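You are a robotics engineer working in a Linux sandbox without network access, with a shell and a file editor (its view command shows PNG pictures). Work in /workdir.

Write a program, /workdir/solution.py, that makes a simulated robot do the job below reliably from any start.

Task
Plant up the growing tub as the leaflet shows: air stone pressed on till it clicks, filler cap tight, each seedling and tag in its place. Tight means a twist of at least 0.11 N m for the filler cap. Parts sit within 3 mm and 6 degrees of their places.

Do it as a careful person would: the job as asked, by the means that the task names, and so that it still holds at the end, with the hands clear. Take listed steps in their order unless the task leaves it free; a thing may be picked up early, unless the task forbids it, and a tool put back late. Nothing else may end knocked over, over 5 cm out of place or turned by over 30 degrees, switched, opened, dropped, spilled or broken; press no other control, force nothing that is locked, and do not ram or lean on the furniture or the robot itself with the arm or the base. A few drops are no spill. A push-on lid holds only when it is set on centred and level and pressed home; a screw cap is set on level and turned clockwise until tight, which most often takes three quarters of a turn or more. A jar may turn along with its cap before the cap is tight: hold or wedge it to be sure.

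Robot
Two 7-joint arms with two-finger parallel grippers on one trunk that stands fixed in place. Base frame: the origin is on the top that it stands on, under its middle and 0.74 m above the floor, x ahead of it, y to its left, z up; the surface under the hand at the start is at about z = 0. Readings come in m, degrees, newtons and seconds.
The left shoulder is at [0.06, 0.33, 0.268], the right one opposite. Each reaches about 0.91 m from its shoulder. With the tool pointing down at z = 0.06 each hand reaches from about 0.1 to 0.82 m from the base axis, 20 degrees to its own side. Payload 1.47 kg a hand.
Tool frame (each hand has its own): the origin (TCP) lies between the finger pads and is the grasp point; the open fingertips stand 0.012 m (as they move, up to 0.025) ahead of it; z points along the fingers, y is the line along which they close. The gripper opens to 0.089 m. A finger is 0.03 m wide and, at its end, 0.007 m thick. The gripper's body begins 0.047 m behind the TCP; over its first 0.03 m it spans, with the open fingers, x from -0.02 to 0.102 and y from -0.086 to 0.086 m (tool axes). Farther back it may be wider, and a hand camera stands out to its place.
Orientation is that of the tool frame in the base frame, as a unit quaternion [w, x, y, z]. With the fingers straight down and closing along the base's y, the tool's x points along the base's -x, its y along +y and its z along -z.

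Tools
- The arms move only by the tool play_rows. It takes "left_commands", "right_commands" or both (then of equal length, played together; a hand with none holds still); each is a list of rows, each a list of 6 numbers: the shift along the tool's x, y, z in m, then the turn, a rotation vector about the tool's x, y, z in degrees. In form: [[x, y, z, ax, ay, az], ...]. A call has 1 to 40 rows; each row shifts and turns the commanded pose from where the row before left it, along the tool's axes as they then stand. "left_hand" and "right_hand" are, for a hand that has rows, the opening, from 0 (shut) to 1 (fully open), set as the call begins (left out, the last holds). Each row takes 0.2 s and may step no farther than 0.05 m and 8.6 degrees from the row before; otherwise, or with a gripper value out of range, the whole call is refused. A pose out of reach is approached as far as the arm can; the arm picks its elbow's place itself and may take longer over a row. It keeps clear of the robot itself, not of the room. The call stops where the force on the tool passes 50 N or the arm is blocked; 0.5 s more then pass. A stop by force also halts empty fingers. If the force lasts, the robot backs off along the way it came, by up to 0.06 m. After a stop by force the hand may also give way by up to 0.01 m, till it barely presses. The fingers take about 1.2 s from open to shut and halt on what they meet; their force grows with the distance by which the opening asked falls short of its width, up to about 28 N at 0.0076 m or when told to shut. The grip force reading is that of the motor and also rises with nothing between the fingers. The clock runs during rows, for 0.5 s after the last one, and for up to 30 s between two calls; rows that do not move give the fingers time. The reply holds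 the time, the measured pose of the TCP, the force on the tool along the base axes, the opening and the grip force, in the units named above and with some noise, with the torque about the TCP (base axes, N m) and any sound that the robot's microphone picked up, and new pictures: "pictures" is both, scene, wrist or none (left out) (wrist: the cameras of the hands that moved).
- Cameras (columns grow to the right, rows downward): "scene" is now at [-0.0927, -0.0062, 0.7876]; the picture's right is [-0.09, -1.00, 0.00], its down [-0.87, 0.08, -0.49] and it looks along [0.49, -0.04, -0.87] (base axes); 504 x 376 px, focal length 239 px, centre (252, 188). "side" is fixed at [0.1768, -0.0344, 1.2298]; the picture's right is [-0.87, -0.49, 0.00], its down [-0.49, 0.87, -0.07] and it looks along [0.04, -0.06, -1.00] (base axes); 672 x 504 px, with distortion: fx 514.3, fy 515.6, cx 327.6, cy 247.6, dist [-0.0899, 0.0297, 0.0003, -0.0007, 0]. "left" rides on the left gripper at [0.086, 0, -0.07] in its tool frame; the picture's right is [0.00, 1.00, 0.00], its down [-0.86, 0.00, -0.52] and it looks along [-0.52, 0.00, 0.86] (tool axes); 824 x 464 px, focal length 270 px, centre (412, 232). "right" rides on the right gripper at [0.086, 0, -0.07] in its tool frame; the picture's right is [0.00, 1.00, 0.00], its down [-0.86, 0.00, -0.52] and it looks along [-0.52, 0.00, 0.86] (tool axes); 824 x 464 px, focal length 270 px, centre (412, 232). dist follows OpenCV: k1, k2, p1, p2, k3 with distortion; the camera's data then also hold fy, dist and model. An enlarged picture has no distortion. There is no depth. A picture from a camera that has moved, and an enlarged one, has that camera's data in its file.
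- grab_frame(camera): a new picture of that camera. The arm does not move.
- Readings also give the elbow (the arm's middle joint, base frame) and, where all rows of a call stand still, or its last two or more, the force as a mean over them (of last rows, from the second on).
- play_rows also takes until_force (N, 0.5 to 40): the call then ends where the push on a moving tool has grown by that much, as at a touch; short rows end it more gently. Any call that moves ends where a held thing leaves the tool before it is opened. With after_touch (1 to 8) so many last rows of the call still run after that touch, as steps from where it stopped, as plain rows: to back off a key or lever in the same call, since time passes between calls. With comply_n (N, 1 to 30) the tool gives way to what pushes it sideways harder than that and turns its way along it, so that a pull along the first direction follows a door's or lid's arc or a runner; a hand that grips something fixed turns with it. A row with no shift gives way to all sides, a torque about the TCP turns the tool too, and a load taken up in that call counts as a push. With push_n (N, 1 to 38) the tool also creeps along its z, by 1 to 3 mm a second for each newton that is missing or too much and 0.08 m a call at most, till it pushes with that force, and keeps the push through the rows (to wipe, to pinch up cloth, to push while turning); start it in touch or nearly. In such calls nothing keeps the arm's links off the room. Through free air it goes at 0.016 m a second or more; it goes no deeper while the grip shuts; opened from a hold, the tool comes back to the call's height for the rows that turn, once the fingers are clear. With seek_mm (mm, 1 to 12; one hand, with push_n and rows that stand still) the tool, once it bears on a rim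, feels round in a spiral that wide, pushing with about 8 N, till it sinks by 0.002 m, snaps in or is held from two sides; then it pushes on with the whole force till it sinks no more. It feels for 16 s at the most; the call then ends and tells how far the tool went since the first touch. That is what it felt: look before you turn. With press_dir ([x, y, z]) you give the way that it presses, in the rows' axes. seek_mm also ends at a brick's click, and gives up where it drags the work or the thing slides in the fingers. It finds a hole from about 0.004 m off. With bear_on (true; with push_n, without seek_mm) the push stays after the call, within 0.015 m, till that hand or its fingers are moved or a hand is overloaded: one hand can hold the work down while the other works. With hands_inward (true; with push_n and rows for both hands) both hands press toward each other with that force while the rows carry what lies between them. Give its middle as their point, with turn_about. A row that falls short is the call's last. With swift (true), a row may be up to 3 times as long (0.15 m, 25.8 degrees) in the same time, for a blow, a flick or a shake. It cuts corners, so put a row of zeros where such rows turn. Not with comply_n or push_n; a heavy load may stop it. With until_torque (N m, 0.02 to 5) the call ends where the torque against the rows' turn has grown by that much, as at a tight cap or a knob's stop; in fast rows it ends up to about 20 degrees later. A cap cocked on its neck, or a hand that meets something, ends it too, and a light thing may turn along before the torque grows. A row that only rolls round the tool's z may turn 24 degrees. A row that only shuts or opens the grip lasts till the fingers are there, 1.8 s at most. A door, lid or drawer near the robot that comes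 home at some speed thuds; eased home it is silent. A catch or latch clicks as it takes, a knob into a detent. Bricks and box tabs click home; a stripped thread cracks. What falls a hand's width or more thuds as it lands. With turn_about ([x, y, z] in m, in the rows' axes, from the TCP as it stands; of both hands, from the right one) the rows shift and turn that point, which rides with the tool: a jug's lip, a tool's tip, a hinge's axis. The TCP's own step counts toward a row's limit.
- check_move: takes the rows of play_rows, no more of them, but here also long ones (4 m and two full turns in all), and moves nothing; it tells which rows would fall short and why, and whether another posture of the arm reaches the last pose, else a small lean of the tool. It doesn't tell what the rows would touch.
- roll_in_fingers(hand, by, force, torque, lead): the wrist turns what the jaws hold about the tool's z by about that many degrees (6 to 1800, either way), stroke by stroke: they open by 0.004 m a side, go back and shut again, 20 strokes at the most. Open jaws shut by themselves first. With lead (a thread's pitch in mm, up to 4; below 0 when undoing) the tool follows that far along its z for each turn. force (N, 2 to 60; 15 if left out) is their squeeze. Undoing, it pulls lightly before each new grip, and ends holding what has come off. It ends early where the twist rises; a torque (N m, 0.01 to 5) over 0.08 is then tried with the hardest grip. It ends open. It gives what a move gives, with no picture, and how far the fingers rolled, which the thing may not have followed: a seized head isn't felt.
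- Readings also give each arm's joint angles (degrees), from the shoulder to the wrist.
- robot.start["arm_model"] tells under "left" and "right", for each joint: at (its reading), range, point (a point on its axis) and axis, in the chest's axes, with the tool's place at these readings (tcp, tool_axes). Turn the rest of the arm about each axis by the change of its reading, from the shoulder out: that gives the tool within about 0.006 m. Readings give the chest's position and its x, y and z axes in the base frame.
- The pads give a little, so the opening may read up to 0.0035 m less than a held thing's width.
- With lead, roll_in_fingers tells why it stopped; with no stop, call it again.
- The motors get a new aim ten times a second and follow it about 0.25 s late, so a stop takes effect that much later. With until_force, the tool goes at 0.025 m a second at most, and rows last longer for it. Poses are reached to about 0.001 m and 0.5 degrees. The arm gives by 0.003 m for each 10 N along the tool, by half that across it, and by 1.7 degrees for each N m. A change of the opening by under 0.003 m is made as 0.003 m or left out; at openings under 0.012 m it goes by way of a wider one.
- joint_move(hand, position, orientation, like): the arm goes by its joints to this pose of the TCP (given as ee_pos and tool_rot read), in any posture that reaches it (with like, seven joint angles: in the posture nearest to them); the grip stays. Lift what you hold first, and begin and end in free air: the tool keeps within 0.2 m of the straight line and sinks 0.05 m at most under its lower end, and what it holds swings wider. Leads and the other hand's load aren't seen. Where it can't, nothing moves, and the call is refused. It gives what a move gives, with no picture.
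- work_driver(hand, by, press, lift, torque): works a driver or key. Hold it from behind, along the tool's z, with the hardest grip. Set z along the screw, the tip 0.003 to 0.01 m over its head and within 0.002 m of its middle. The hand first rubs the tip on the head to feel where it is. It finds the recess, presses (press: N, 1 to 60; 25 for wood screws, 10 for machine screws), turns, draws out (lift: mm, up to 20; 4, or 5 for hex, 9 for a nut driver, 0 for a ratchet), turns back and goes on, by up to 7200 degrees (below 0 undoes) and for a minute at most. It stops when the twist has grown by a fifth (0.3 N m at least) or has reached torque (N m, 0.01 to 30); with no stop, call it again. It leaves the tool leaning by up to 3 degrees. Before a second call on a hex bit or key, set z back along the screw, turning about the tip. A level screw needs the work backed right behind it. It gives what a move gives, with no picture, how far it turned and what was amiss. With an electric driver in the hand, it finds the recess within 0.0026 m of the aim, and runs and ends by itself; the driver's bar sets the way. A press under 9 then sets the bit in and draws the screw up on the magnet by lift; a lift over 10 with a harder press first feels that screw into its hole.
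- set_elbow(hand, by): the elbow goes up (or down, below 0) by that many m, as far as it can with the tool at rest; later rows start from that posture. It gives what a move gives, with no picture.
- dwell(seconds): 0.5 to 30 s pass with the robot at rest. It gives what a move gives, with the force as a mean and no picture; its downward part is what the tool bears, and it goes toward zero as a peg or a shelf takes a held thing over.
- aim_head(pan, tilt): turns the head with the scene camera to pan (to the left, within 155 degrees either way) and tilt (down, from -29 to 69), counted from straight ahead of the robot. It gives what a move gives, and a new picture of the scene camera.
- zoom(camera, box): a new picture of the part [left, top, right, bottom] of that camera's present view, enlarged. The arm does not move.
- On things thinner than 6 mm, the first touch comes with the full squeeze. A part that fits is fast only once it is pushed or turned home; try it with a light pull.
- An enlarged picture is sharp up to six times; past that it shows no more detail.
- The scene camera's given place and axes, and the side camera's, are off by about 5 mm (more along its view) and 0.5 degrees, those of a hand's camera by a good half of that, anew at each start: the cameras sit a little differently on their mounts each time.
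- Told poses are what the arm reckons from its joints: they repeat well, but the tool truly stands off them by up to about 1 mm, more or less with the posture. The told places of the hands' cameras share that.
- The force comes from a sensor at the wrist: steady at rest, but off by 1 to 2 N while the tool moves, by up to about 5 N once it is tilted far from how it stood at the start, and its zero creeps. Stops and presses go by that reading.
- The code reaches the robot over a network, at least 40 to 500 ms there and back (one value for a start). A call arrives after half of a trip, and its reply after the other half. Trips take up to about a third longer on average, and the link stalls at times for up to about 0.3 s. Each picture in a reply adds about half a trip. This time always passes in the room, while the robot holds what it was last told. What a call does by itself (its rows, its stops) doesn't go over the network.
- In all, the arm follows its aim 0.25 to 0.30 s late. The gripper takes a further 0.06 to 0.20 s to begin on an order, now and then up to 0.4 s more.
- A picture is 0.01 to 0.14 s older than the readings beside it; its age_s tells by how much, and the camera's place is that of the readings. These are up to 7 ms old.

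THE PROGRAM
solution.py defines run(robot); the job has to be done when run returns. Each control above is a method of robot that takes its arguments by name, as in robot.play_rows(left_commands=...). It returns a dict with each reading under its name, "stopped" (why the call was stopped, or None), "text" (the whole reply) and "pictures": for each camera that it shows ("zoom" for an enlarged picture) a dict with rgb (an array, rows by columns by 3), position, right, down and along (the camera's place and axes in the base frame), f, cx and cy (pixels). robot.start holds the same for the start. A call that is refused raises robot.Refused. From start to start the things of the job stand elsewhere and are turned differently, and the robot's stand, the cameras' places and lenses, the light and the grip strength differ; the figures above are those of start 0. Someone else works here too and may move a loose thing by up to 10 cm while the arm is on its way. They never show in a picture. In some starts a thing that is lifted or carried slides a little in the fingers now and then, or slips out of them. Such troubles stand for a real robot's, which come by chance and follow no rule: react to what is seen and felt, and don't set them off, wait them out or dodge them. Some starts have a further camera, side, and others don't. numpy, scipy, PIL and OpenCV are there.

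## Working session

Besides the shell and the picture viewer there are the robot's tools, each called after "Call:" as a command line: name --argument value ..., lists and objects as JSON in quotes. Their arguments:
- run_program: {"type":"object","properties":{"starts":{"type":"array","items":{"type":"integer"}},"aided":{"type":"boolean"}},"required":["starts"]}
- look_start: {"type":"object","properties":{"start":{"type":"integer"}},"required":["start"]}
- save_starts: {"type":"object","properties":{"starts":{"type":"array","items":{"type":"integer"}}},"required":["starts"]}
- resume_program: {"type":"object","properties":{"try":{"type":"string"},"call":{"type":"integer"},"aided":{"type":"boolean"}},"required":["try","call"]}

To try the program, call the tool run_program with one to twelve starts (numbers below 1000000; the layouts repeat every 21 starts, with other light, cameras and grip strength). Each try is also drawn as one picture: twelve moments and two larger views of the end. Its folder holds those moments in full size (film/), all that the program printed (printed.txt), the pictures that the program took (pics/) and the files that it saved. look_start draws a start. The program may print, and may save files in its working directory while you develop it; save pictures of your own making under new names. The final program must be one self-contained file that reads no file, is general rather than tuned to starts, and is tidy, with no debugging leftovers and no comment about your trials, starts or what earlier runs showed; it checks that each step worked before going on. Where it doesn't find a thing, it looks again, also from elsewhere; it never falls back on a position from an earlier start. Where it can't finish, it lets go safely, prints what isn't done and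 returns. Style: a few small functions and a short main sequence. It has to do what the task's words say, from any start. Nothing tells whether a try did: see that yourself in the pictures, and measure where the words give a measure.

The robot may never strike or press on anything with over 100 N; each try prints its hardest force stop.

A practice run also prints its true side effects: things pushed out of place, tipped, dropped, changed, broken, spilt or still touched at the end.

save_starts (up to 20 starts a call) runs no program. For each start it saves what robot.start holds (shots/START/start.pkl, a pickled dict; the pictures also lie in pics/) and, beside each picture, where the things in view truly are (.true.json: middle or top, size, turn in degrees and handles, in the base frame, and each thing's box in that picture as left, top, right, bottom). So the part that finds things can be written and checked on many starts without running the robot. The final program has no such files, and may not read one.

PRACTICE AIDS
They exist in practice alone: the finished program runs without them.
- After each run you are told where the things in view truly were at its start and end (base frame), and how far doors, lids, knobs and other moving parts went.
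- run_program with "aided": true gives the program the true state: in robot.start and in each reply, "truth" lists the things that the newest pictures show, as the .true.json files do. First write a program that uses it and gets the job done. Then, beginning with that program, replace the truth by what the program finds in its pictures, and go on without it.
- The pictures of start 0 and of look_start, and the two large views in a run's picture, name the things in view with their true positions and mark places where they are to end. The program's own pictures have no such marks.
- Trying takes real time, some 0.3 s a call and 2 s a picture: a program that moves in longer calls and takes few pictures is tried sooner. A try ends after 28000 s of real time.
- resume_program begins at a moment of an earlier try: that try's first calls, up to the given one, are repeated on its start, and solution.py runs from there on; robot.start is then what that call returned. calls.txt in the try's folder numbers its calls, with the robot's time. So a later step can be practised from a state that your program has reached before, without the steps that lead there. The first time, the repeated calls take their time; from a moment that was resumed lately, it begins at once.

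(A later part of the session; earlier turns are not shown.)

View /workdir/tmp/scenes0.png

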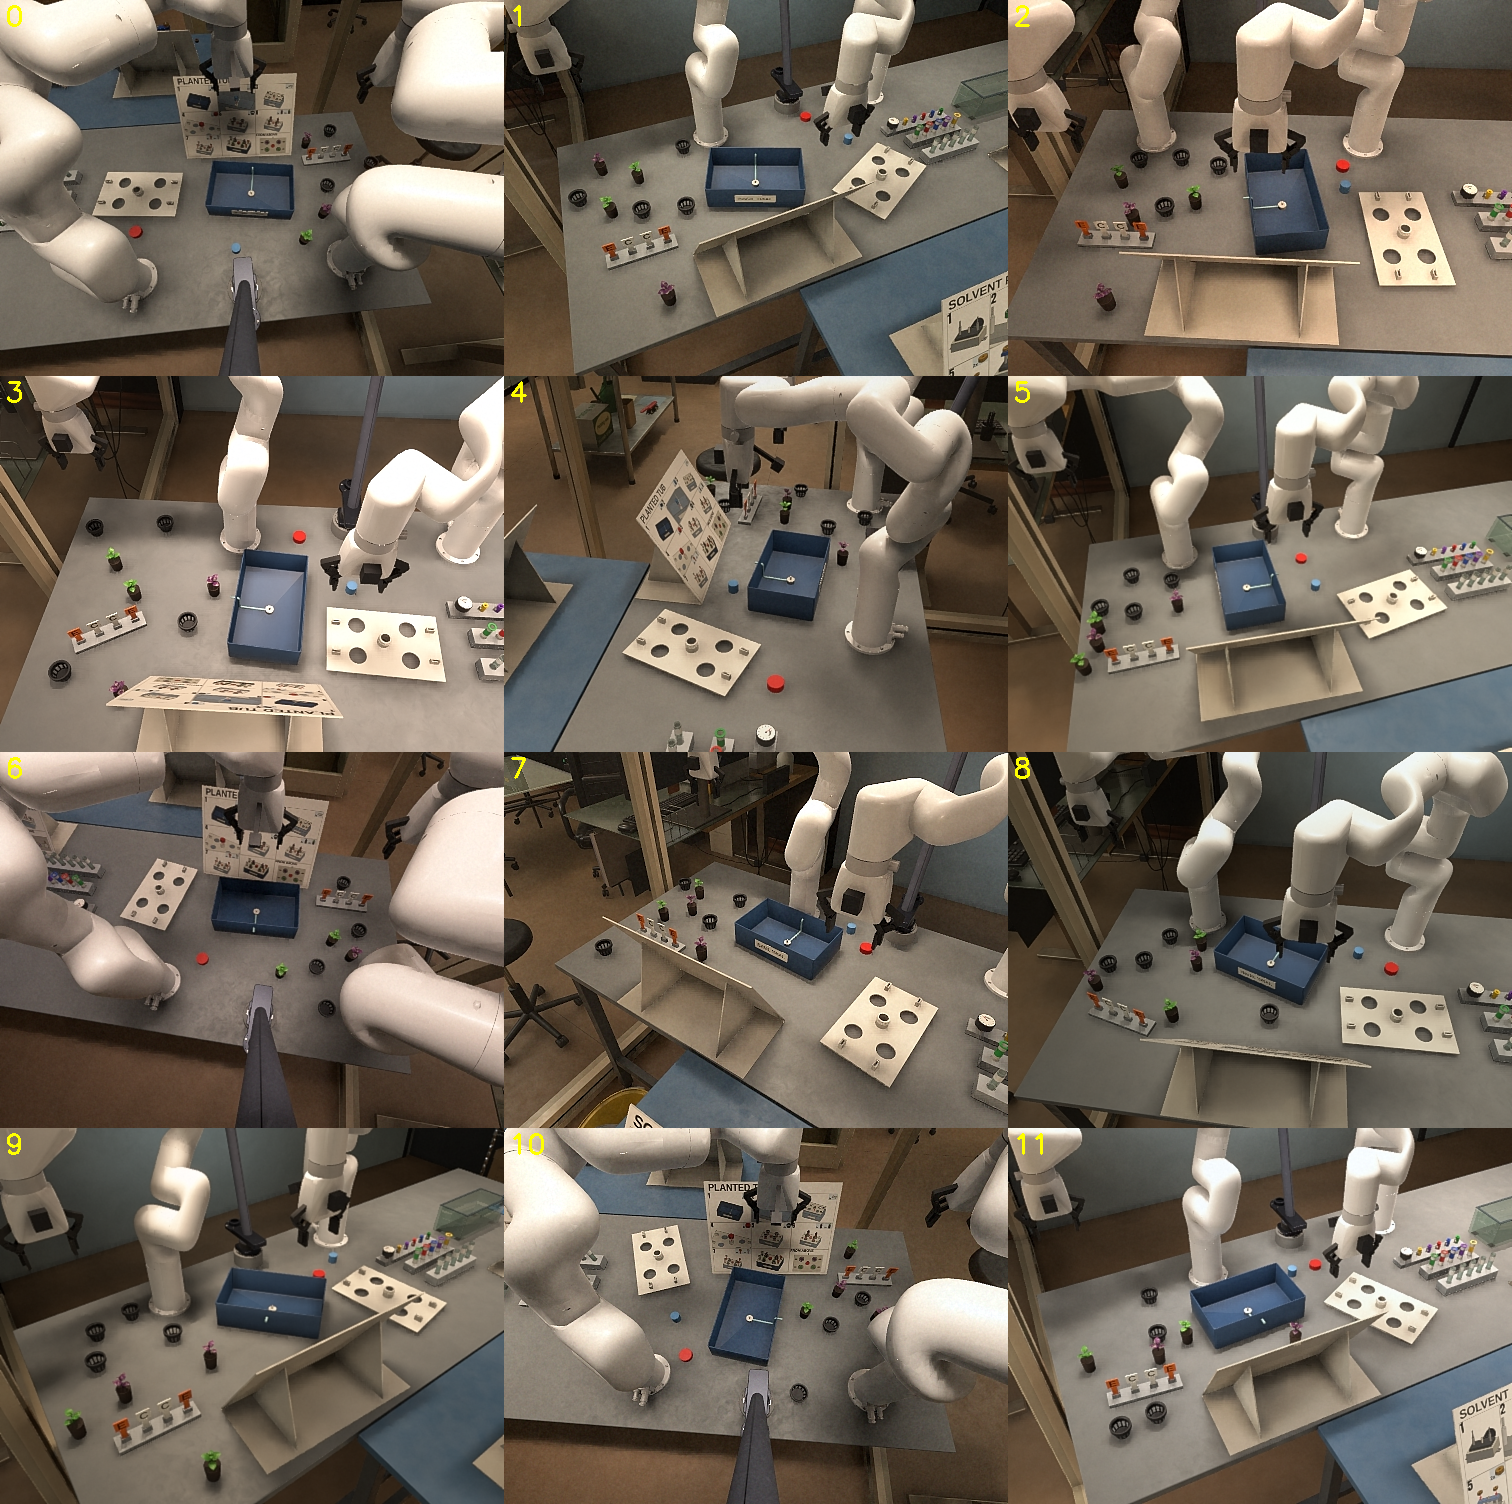

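View /workdir/tmp/scenes1.png

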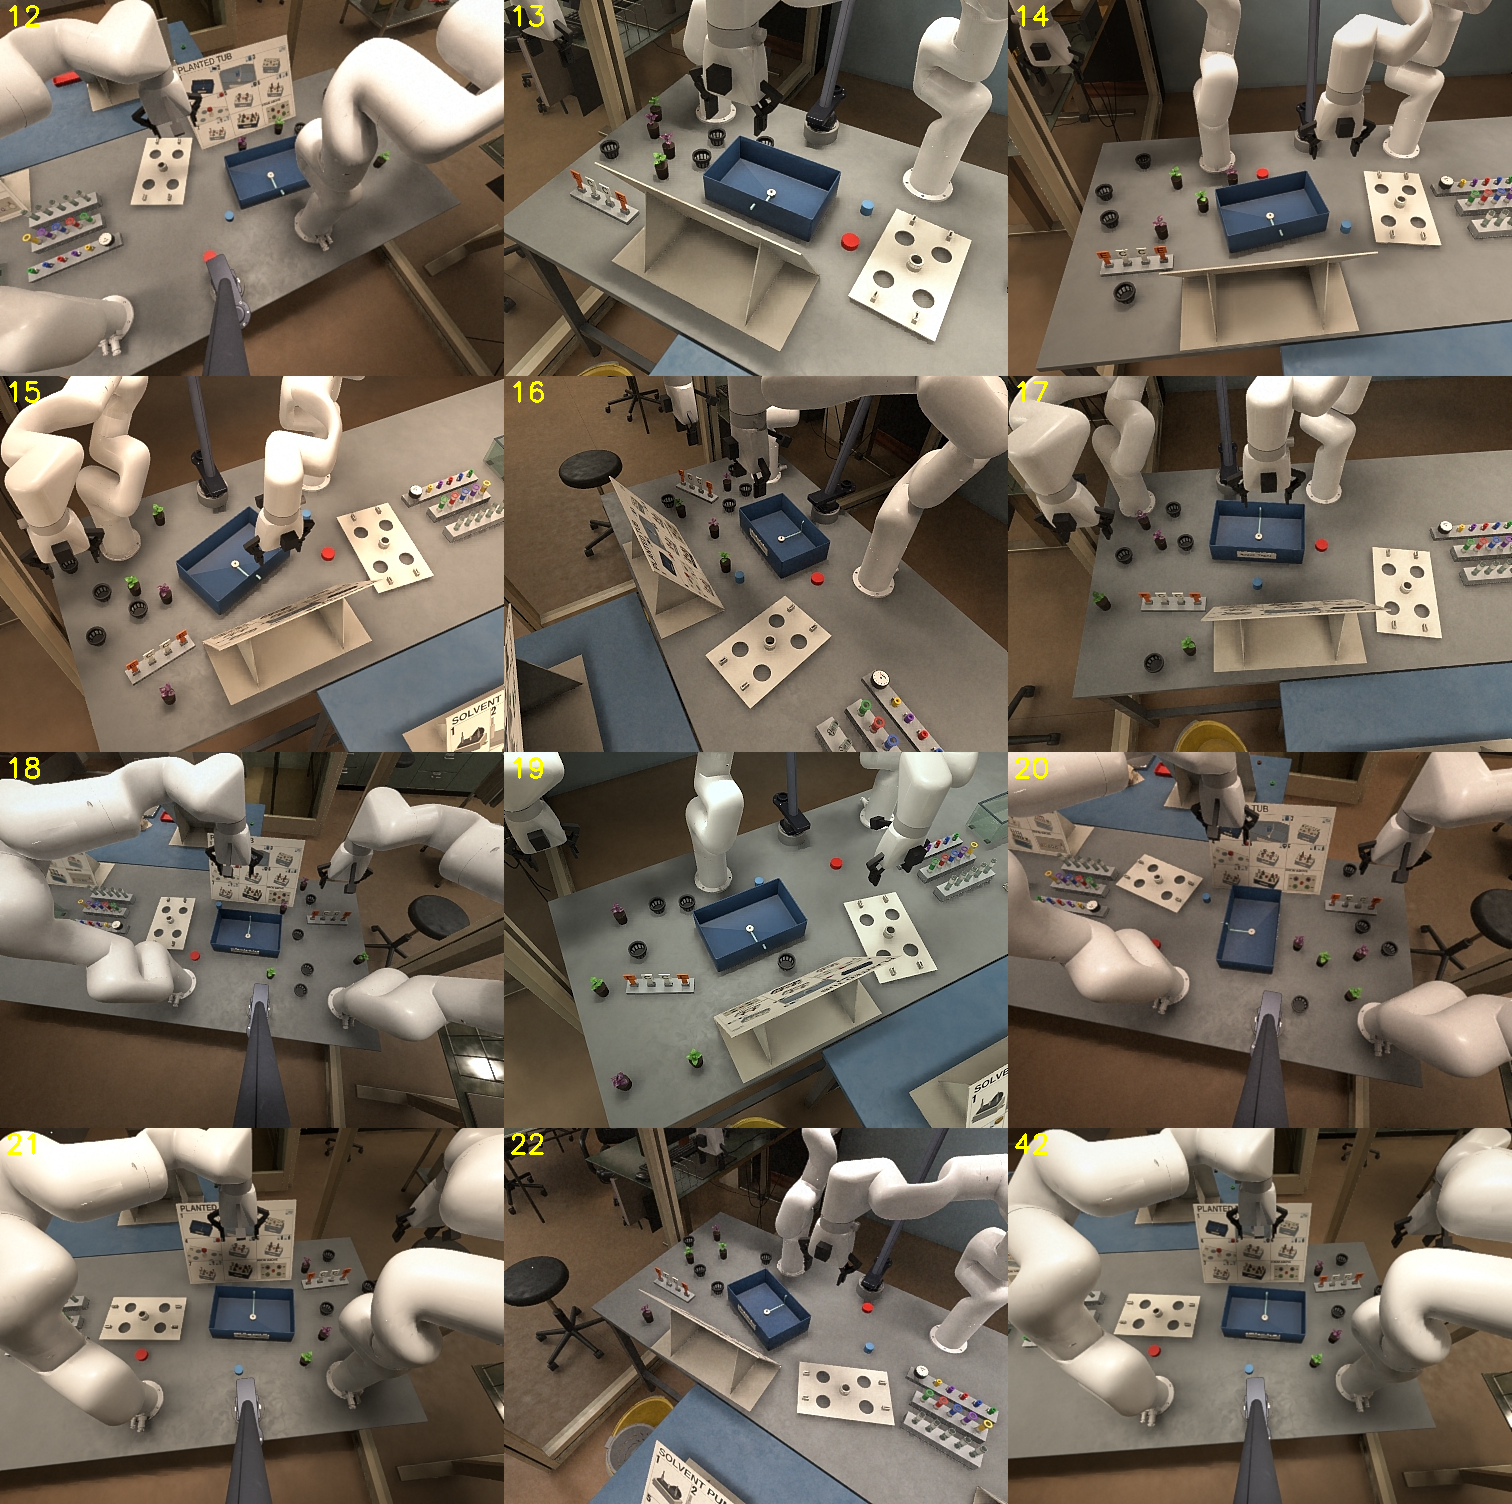

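```bash
cd /workdir; cat > tmp/lib0.py <<'E'
import numpy as np, cv2, pickle, time
from PIL import Image
from scipy.spatial.transform import Rotation as Rot

def R_of(q): return Rot.from_quat([q[1],q[2],q[3],q[0]]).as_matrix()
def down(yaw=0, pitch=0):
    return Rot.from_euler('z',yaw,degrees=True).as_matrix() @ Rot.from_euler('y',-pitch,degrees=True).as_matrix() @ np.diag([-1.,1,-1])
class Bot:
    def __init__(s, robot):
        s.r=robot; s.last=robot.start
        s.p={h:np.array(robot.start[h+'_ee_pos'],float) for h in ('left','right')}
        s.R={h:R_of(robot.start[h+'_tool_rot']) for h in ('left','right')}
    def rows(s,h,p,R,step=0.045,astep=8):
        p=np.array(p,float); p0,R0=s.p[h],s.R[h]
        rv=Rot.from_matrix(R0.T@R).as_rotvec()
        n=int(max(1,np.ceil(np.linalg.norm(p-p0)/step),np.ceil(np.degrees(np.linalg.norm(rv))/astep)))
        out=[];Rc=R0
        for i in range(n):
            out.append(list(Rc.T@(p-p0)/n)+list(np.degrees(rv)/n))
            Rc=Rc@Rot.from_rotvec(rv/n).as_matrix()
        return [[float(v) for v in r] for r in out]
    def move(s,h,p,R=None,step=0.045,hold=0,grip=None,**kw):
        R=s.R[h] if R is None else R
        rows=s.rows(h,p,R,step)+[[0.]*6]*hold
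        if grip is not None: kw[h+'_hand']=grip
        while rows:
            s.last=s.r.play_rows(**{h+'_commands':rows[:40]},**kw); rows=rows[40:]
        s.p[h]=np.array(p,float); s.R[h]=R
        r=s.last
        print(h,'to',np.round(p,4),'at',r[h+'_ee_pos'],'stop',r['stopped'],'F',r[h+'_contact_force'],'gap',r[h+'_finger_gap'],'gf',r[h+'_grip_force'],'t',r['t'])
        if r['stopped']:
            print(r['text'])
            s.p[h]=np.array(r[h+'_ee_pos'],float); s.R[h]=R_of(r[h+'_tool_rot'])
        return r
E
cat tmp/lib0.py > solution.py; cat >> solution.py <<'E'
def run(robot):
    b=Bot(robot)
    print([a for a in dir(robot) if not a.startswith('_')])
    b.move('left',[0.42,-0.02,0.34],down(0,0))
    b.move('left',[0.42,-0.02,0.30],down(0,25))
    r=robot.grab_frame(camera='left'); print(r['text'])
    r=robot.zoom(camera='left',box=[200,50,624,400]); print(r['text'])
    print({k:v for k,v in r['pictures']['zoom'].items() if k!='rgb'}, r['pictures']['zoom']['rgb'].shape)
    b.move('left',[0.40,-0.02,0.36],down(0,35))
    r=robot.grab_frame(camera='left')
    r=robot.zoom(camera='left',box=[200,20,624,300]); print(r['text'])
E
```

```text
(no output)
```

Call:
run_program --starts '[0]' --aided true

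```text
start 0: the program ran to its end; ended at 5 s after 7 calls; force stops 0; side effects: none; picture: runs/003_start0/film.png
truly, at the start (base frame, m): growing tub middle [0.328, -0.049, 0.043], turned -99.0 degrees; tub lid middle [0.361, 0.358, 0.02], turned -96.0 degrees; green basil seedling middle [0.132, -0.205, 0.039], turned -134.0 degrees; control tag middle [0.458, -0.385, 0.046], turned -88.0 degrees; net pot middle [0.322, -0.328, 0.018], turned -133.0 degrees; green basil seedling middle [0.314, -0.457, 0.039], turned 106.0 degrees; experiment tag middle [0.454, -0.289, 0.046], turned -88.0 degrees; net pot middle [0.406, -0.521, 0.018], turned -78.0 degrees; purple basil seedling middle [0.527, -0.29, 0.039], turned 132.0 degrees; control tag middle [0.456, -0.337, 0.046], turned -88.0 degrees; net pot middle [0.584, -0.404, 0.018], turned 109.0 degrees; purple basil seedling middle [0.217, -0.289, 0.039], turned -162.0 degrees; experiment tag middle [0.46, -0.433, 0.046], turned -88.0 degrees; air stone middle [0.124, 0.02, 0.015], turned 170.0 degrees; filler cap middle [0.213, 0.353, 0.009], turned -175.0 degrees; tub leaflet middle [0.593, -0.021, 0.133], turned -93.0 degrees
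truly, at the end (base frame, m): growing tub middle [0.328, -0.049, 0.043], turned -99.0 degrees; tub lid middle [0.361, 0.358, 0.02], turned -96.0 degrees; green basil seedling middle [0.132, -0.205, 0.039], turned -134.0 degrees; control tag middle [0.458, -0.385, 0.046], turned -88.0 degrees; net pot middle [0.322, -0.328, 0.018], turned -133.0 degrees; green basil seedling middle [0.314, -0.457, 0.039], turned 106.0 degrees; experiment tag middle [0.454, -0.289, 0.046], turned -88.0 degrees; net pot middle [0.406, -0.521, 0.018], turned -78.0 degrees; purple basil seedling middle [0.527, -0.29, 0.039], turned 132.0 degrees; control tag middle [0.456, -0.337, 0.046], turned -88.0 degrees; net pot middle [0.584, -0.404, 0.018], turned 109.0 degrees; purple basil seedling middle [0.217, -0.289, 0.039], turned -162.0 degrees; experiment tag middle [0.46, -0.433, 0.046], turned -88.0 degrees; air stone middle [0.124, 0.02, 0.015], turned 170.0 degrees; filler cap middle [0.213, 0.353, 0.009], turned -175.0 degrees; tub leaflet middle [0.593, -0.021, 0.133], turned -93.0 degrees
['Refused', 'start']
left to [ 0.42 -0.02  0.34] at [0.4203, -0.0199, 0.34] stop None F [0.1, -0.1, 0.1] gap 0.0888 gf 0.1 t 1.2
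left to [ 0.42 -0.02  0.3 ] at [0.42, -0.0206, 0.301] stop None F [0.2, 0.2, -0.1] gap 0.0888 gf 0.0 t 2.7
taken
1.33 times; it has an f, cx and cy of its own
{'position': array([ 0.3121, -0.0202,  0.3275]), 'right': array([0.0034, 1.    , 0.0033]), 'down': array([ 0.5623, -0.0047,  0.8269]), 'along': array([ 0.8269, -0.0009, -0.5624]), 'f': 358.4, 'cx': 412.0, 'cy': 241.3, 'age_s': 0.123} (464, 824, 3)
left to [ 0.4  -0.02  0.36] at [0.4003, -0.0197, 0.3596] stop None F [0.0, 0.3, -0.5] gap 0.0888 gf 0.1 t 4.3
1.66 times; it has an f, cx and cy of its own
```

```bash
cd /workdir; ls -R runs/003_start0; cat runs/003_start0/calls.txt
```

```text
runs/003_start0:
calls.txt
film
film.png
pics
printed.txt
solution.py

runs/003_start0/film:
00_0s.png
01_0s.png
02_0s.png
03_0s.png
04_0s.png
05_0s.png
06_5s.png
07_5s.png
08_5s.png
09_5s.png
10_5s.png
11_5s.png

runs/003_start0/pics:
000_left.json
000_left.png
000_right.json
000_right.png
000_scene.json
000_scene.png
000_side.json
000_side.png
003_left.json
003_left.png
004_zoom.json
004_zoom.png
006_left.json
006_left.png
007_zoom.json
007_zoom.png
1 1.2 s play_rows
2 2.7 s play_rows
3 2.9 s grab_frame
4 3.1 s zoom
5 4.3 s play_rows
6 4.4 s grab_frame
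7 4.7 s zoom
```

View /workdir/runs/003_start0/pics/004_zoom.png

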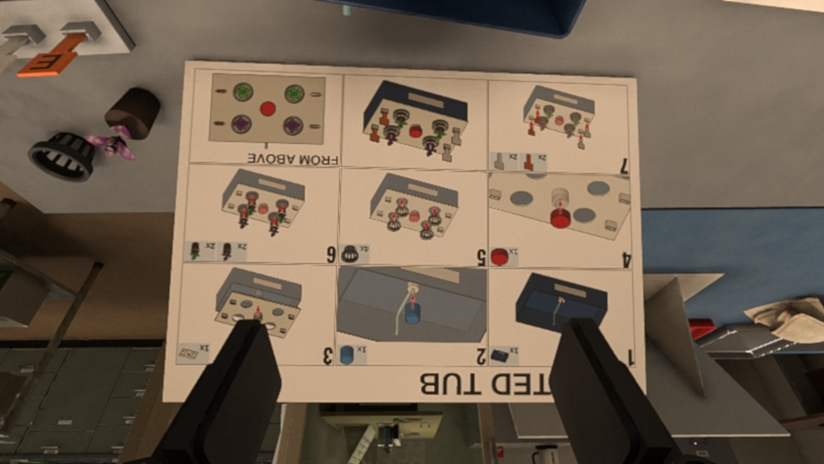

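View /workdir/runs/003_start0/film.png

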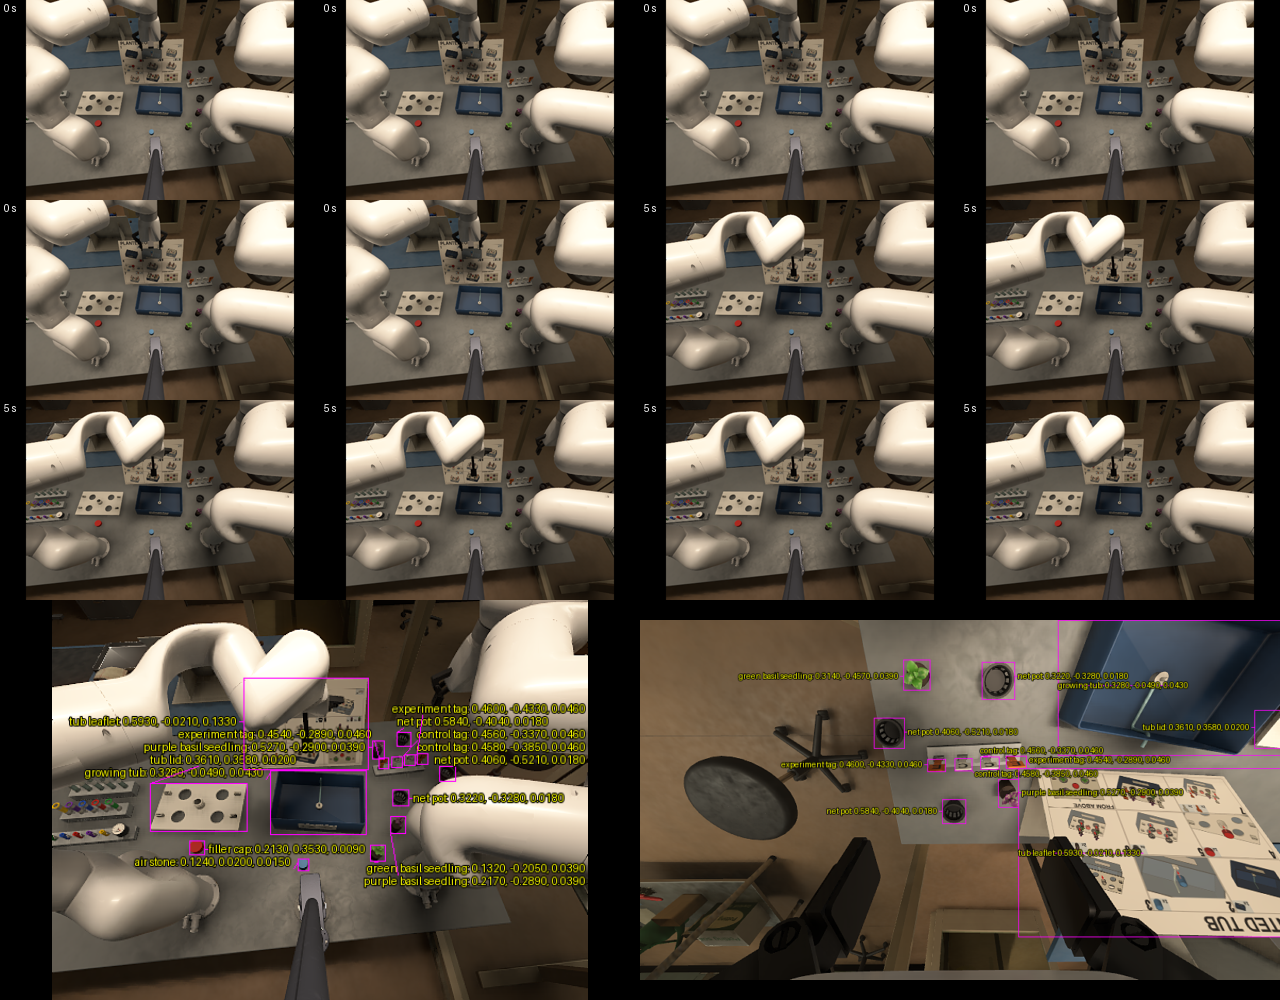

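```bash
cd /workdir; cat tmp/lib0.py > solution.py; cat >> solution.py <<'E'
def proj(p,X):
    d=np.array(X)-p['position']; z=d@p['along']
    return np.array([p['cx']+p['f']*(d@p['right'])/z, p['cy']+p['f']*(d@p['down'])/z])
def zoomat(robot,h,pic,X,half):
    u,v=proj(pic,X)
    w=half; hh=half*464/824
    return robot.zoom(camera=h,box=[int(max(0,u-w)),int(max(0,v-hh)),int(min(824,u+w)),int(min(464,v+hh))])
def run(robot):
    b=Bot(robot)
    b.move('left',[0.42,-0.02,0.34],down(0,0))
    b.move('left',[0.46,-0.02,0.28],down(0,25))
    pic=robot.grab_frame(camera='left')['pictures']['left']
    for v in (110,185,265):
        for u in (290,410,530):
            robot.zoom(camera='left',box=[u-85,v-48,u+85,v+48])
    b.move('left',[0.37,-0.05,0.20],down(0,0))
    pic=robot.grab_frame(camera='left')['pictures']['left']
    zoomat(robot,'left',pic,[0.328,-0.049,0.02],100)
    b.move('left',[0.30,-0.05,0.20],down(0,0))
    pic=robot.grab_frame(camera='left')['pictures']['left']
    zoomat(robot,'left',pic,[0.328,-0.049,0.02],100)
    b.move('left',[0.33,0.358,0.20],down(0,0))
    pic=robot.grab_frame(camera='left')['pictures']['left']
    zoomat(robot,'left',pic,[0.361,0.358,0.02],100)
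    b.move('left',[0.33,0.358,0.12],down(0,0))
    pic=robot.grab_frame(camera='left')['pictures']['left']
    zoomat(robot,'left',pic,[0.361,0.358,0.02],100)
    zoomat(robot,'left',pic,[0.361,0.48,0.02],100)
    b.move('right',[0.42,-0.36,0.15],down(0,0))
    pic=robot.grab_frame(camera='right')['pictures']['right']
    zoomat(robot,'right',pic,[0.457,-0.36,0.04],160)
    zoomat(robot,'right',pic,[0.527,-0.29,0.04],80)
    zoomat(robot,'right',pic,[0.584,-0.404,0.02],70)
    b.move('right',[0.30,-0.40,0.12],down(0,0))
    pic=robot.grab_frame(camera='right')['pictures']['right']
    zoomat(robot,'right',pic,[0.322,-0.328,0.02],100)
    zoomat(robot,'right',pic,[0.314,-0.457,0.04],110)
    zoomat(robot,'right',pic,[0.457,-0.36,0.04],110)
E
```

```text
(no output)
```

Call:
run_program --starts '[0]'

```text
start 0: the program ran to its end; ended at 19 s after 35 calls; force stops 0; side effects: none; picture: runs/004_start0/film.png
truly, at the start (base frame, m): growing tub middle [0.328, -0.049, 0.043], turned -99.0 degrees; tub lid middle [0.361, 0.358, 0.02], turned -96.0 degrees; green basil seedling middle [0.132, -0.205, 0.039], turned -134.0 degrees; control tag middle [0.458, -0.385, 0.046], turned -88.0 degrees; net pot middle [0.322, -0.328, 0.018], turned -133.0 degrees; green basil seedling middle [0.314, -0.457, 0.039], turned 106.0 degrees; experiment tag middle [0.454, -0.289, 0.046], turned -88.0 degrees; net pot middle [0.406, -0.521, 0.018], turned -78.0 degrees; purple basil seedling middle [0.527, -0.29, 0.039], turned 132.0 degrees; control tag middle [0.456, -0.337, 0.046], turned -88.0 degrees; net pot middle [0.584, -0.404, 0.018], turned 109.0 degrees; purple basil seedling middle [0.217, -0.289, 0.039], turned -162.0 degrees;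 experiment tag middle [0.46, -0.433, 0.046], turned -88.0 degrees; air stone middle [0.124, 0.02, 0.015], turned 170.0 degrees; filler cap middle [0.213, 0.353, 0.009], turned -175.0 degrees; tub leaflet middle [0.593, -0.021, 0.133], turned -93.0 degrees
truly, at the end (base frame, m): growing tub middle [0.328, -0.049, 0.043], turned -99.0 degrees; tub lid middle [0.361, 0.358, 0.02], turned -96.0 degrees; green basil seedling middle [0.132, -0.205, 0.039], turned -134.0 degrees; control tag middle [0.458, -0.385, 0.046], turned -88.0 degrees; net pot middle [0.322, -0.328, 0.018], turned -133.0 degrees; green basil seedling middle [0.314, -0.457, 0.039], turned 106.0 degrees; experiment tag middle [0.454, -0.289, 0.046], turned -88.0 degrees; net pot middle [0.406, -0.521, 0.018], turned -78.0 degrees; purple basil seedling middle [0.527, -0.29, 0.039], turned 132.0 degrees; control tag middle [0.456, -0.337, 0.046], turned -88.0 degrees; net pot middle [0.584, -0.404, 0.018], turned 109.0 degrees; purple basil seedling middle [0.217, -0.289, 0.039], turned -162.0 degrees; experiment tag middle [0.46, -0.433, 0.046], turned -88.0 degrees; air stone middle [0.124, 0.02, 0.015], turned 170.0 degrees; filler cap middle [0.213, 0.353, 0.009], turned -175.0 degrees; tag holder middle [0.457, -0.361, 0.013], turned -88.0 degrees
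left to [ 0.42 -0.02  0.34] at [0.4199, -0.02, 0.3392] stop None F [0.2, 0.1, -0.2] gap 0.0888 gf 0.1 t 1.3
left to [ 0.46 -0.02  0.28] at [0.4603, -0.0202, 0.2805] stop None F [0.3, 0.2, 0.1] gap 0.0888 gf 0.0 t 2.8
left to [ 0.37 -0.05  0.2 ] at [0.3692, -0.0504, 0.1998] stop None F [0.4, -0.1, 0.0] gap 0.0888 gf 0.1 t 6.6
left to [ 0.3  -0.05  0.2 ] at [0.3003, -0.0498, 0.1996] stop None F [0.1, 0.4, -0.4] gap 0.0888 gf 0.1 t 8.1
left to [0.33  0.358 0.2  ] at [0.3289, 0.3586, 0.1998] stop None F [0.3, -0.1, -0.2] gap 0.0888 gf 0.1 t 11.3
left to [0.33  0.358 0.12 ] at [0.3299, 0.3582, 0.1201] stop None F [0.2, 0.2, 0.0] gap 0.0888 gf 0.0 t 13.0
right to [ 0.42 -0.36  0.15] at [0.4195, -0.3597, 0.1501] stop None F [-0.2, 0.1, -0.2] gap 0.0888 gf 0.0 t 15.4
right to [ 0.3  -0.4   0.12] at [0.3001, -0.3993, 0.1199] stop None F [-0.1, -0.2, 0.1] gap 0.0888 gf 0.1 t 17.6
```

```bash
cd /workdir; ls runs/004_start0/pics/*.png; cat > tmp/mont.py <<'E'
import sys, numpy as np, cv2, os
from PIL import Image
# usage: mont.py out cols scale rot files...
out,cols,scale,rot=sys.argv[1],int(sys.argv[2]),float(sys.argv[3]),int(sys.argv[4])
ims=[]
for f in sys.argv[5:]:
    im=np.array(Image.open(f).convert('RGB'))
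    if rot: im=im[::-1,::-1].copy()
    if ims: im=cv2.resize(im,ims[0].shape[1::-1],interpolation=cv2.INTER_AREA)
    else: im=cv2.resize(im,None,fx=scale,fy=scale,interpolation=cv2.INTER_AREA)
    cv2.putText(im,os.path.basename(f)[:-4],(3,14),0,0.5,(255,255,0),1)
    ims.append(im)
while len(ims)%cols: ims.append(np.zeros_like(ims[0]))
Image.fromarray(np.vstack([np.hstack(ims[i:i+cols]) for i in range(0,len(ims),cols)])).save(out)
E
cd runs/004_start0/pics; python3 /workdir/tmp/mont.py /workdir/tmp/m.png 3 0.8 1 012_zoom.png 011_zoom.png 010_zoom.png 009_zoom.png 008_zoom.png 007_zoom.png 006_zoom.png 005_zoom.png 004_zoom.png
```

```text
runs/004_start0/pics/000_left.png
runs/004_start0/pics/000_right.png
runs/004_start0/pics/000_scene.png
runs/004_start0/pics/000_side.png
runs/004_start0/pics/003_left.png
runs/004_start0/pics/004_zoom.png
runs/004_start0/pics/005_zoom.png
runs/004_start0/pics/006_zoom.png
runs/004_start0/pics/007_zoom.png
runs/004_start0/pics/008_zoom.png
runs/004_start0/pics/009_zoom.png
runs/004_start0/pics/010_zoom.png
runs/004_start0/pics/011_zoom.png
runs/004_start0/pics/012_zoom.png
runs/004_start0/pics/015_left.png
runs/004_start0/pics/016_zoom.png
runs/004_start0/pics/018_left.png
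runs/004_start0/pics/019_zoom.png
runs/004_start0/pics/022_left.png
runs/004_start0/pics/023_zoom.png
runs/004_start0/pics/025_left.png
runs/004_start0/pics/026_zoom.png
runs/004_start0/pics/027_zoom.png
runs/004_start0/pics/029_right.png
runs/004_start0/pics/030_zoom.png
runs/004_start0/pics/031_zoom.png
runs/004_start0/pics/032_zoom.png
runs/004_start0/pics/035_right.png
runs/004_start0/pics/036_zoom.png
runs/004_start0/pics/037_zoom.png
runs/004_start0/pics/038_zoom.png
```

View /workdir/tmp/m.png

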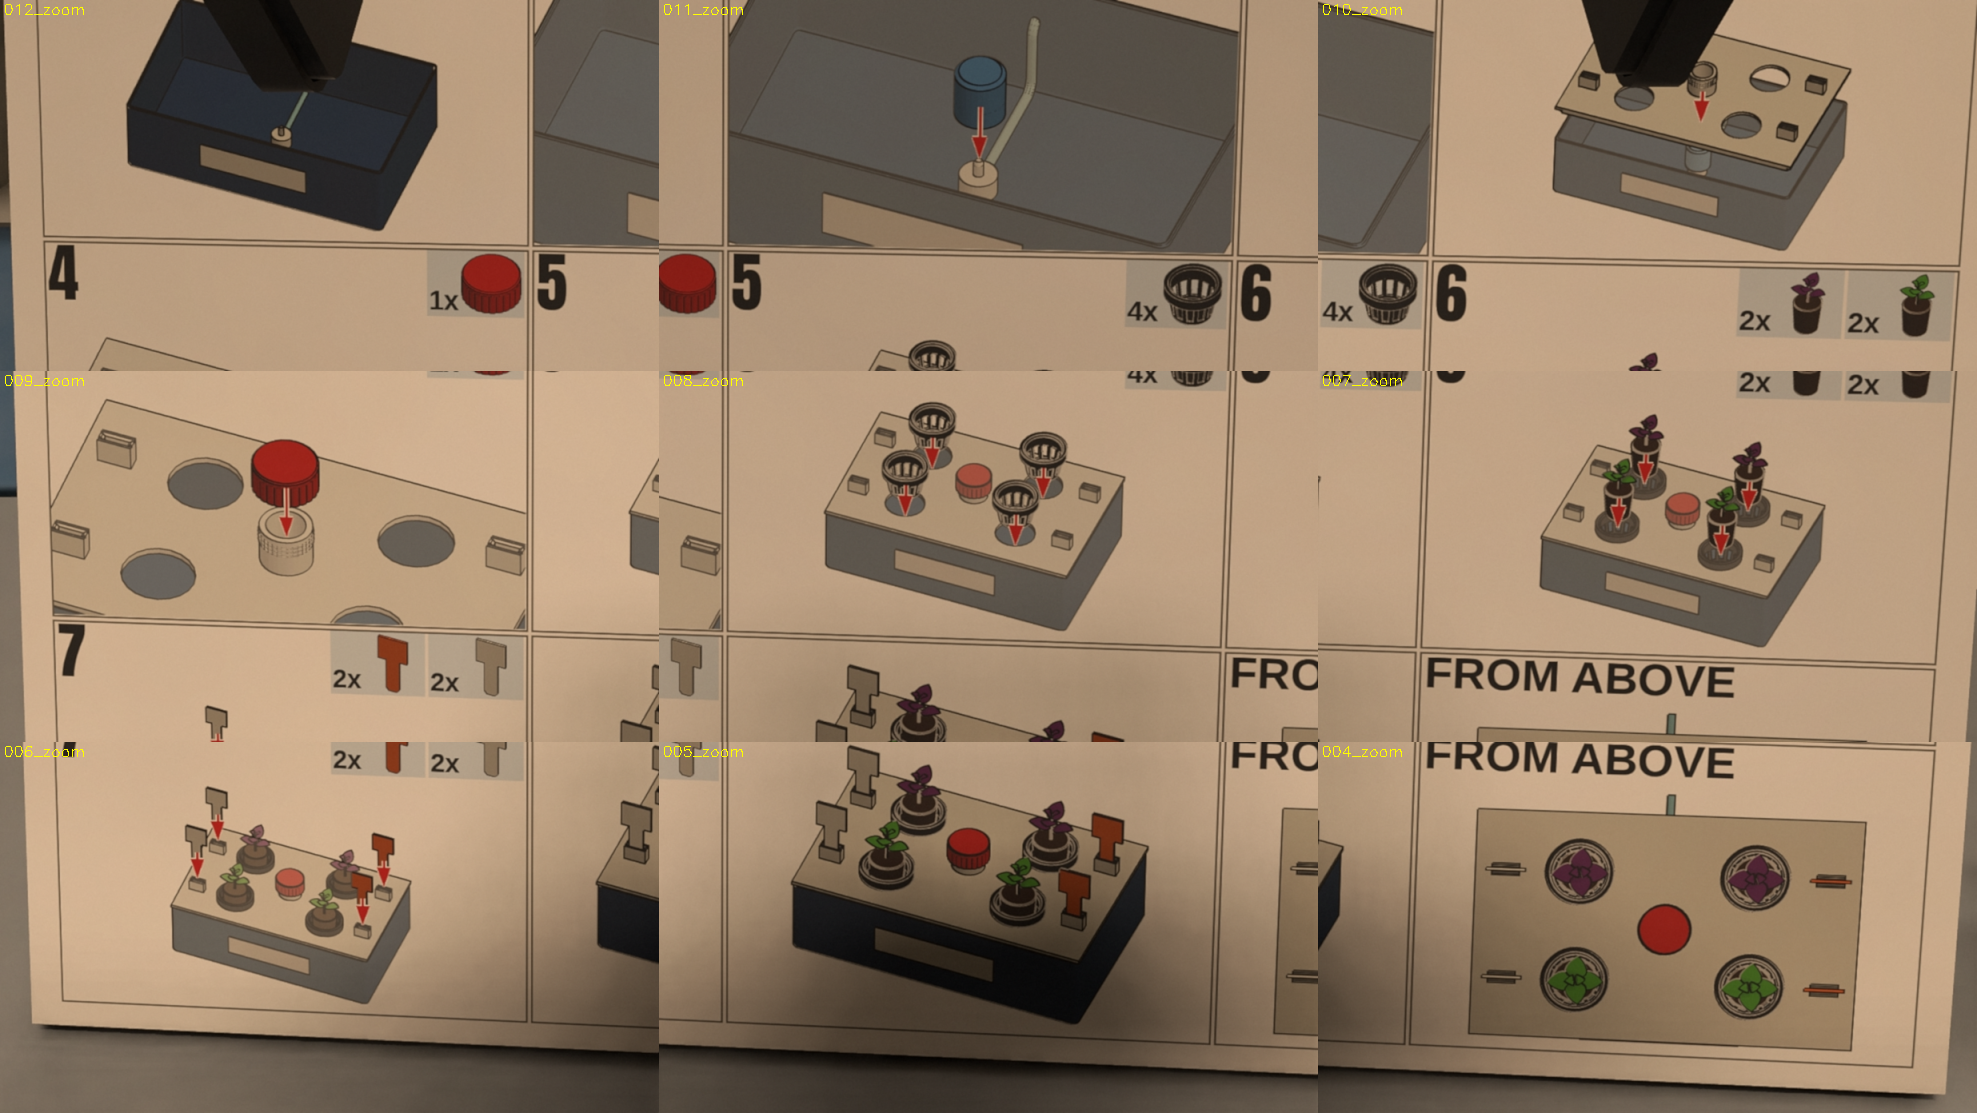

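```bash
cd /workdir/runs/004_start0/pics; python3 /workdir/tmp/mont.py /workdir/tmp/m.png 2 1 1 015_left.png 016_zoom.png 018_left.png 019_zoom.png 022_left.png 023_zoom.png 026_zoom.png 027_zoom.png;  python3 /workdir/tmp/mont.py /workdir/tmp/m2.png 2 1 1 029_right.png 030_zoom.png 031_zoom.png 032_zoom.png 035_right.png 036_zoom.png 037_zoom.png 038_zoom.png
```

```text
(no output)
```

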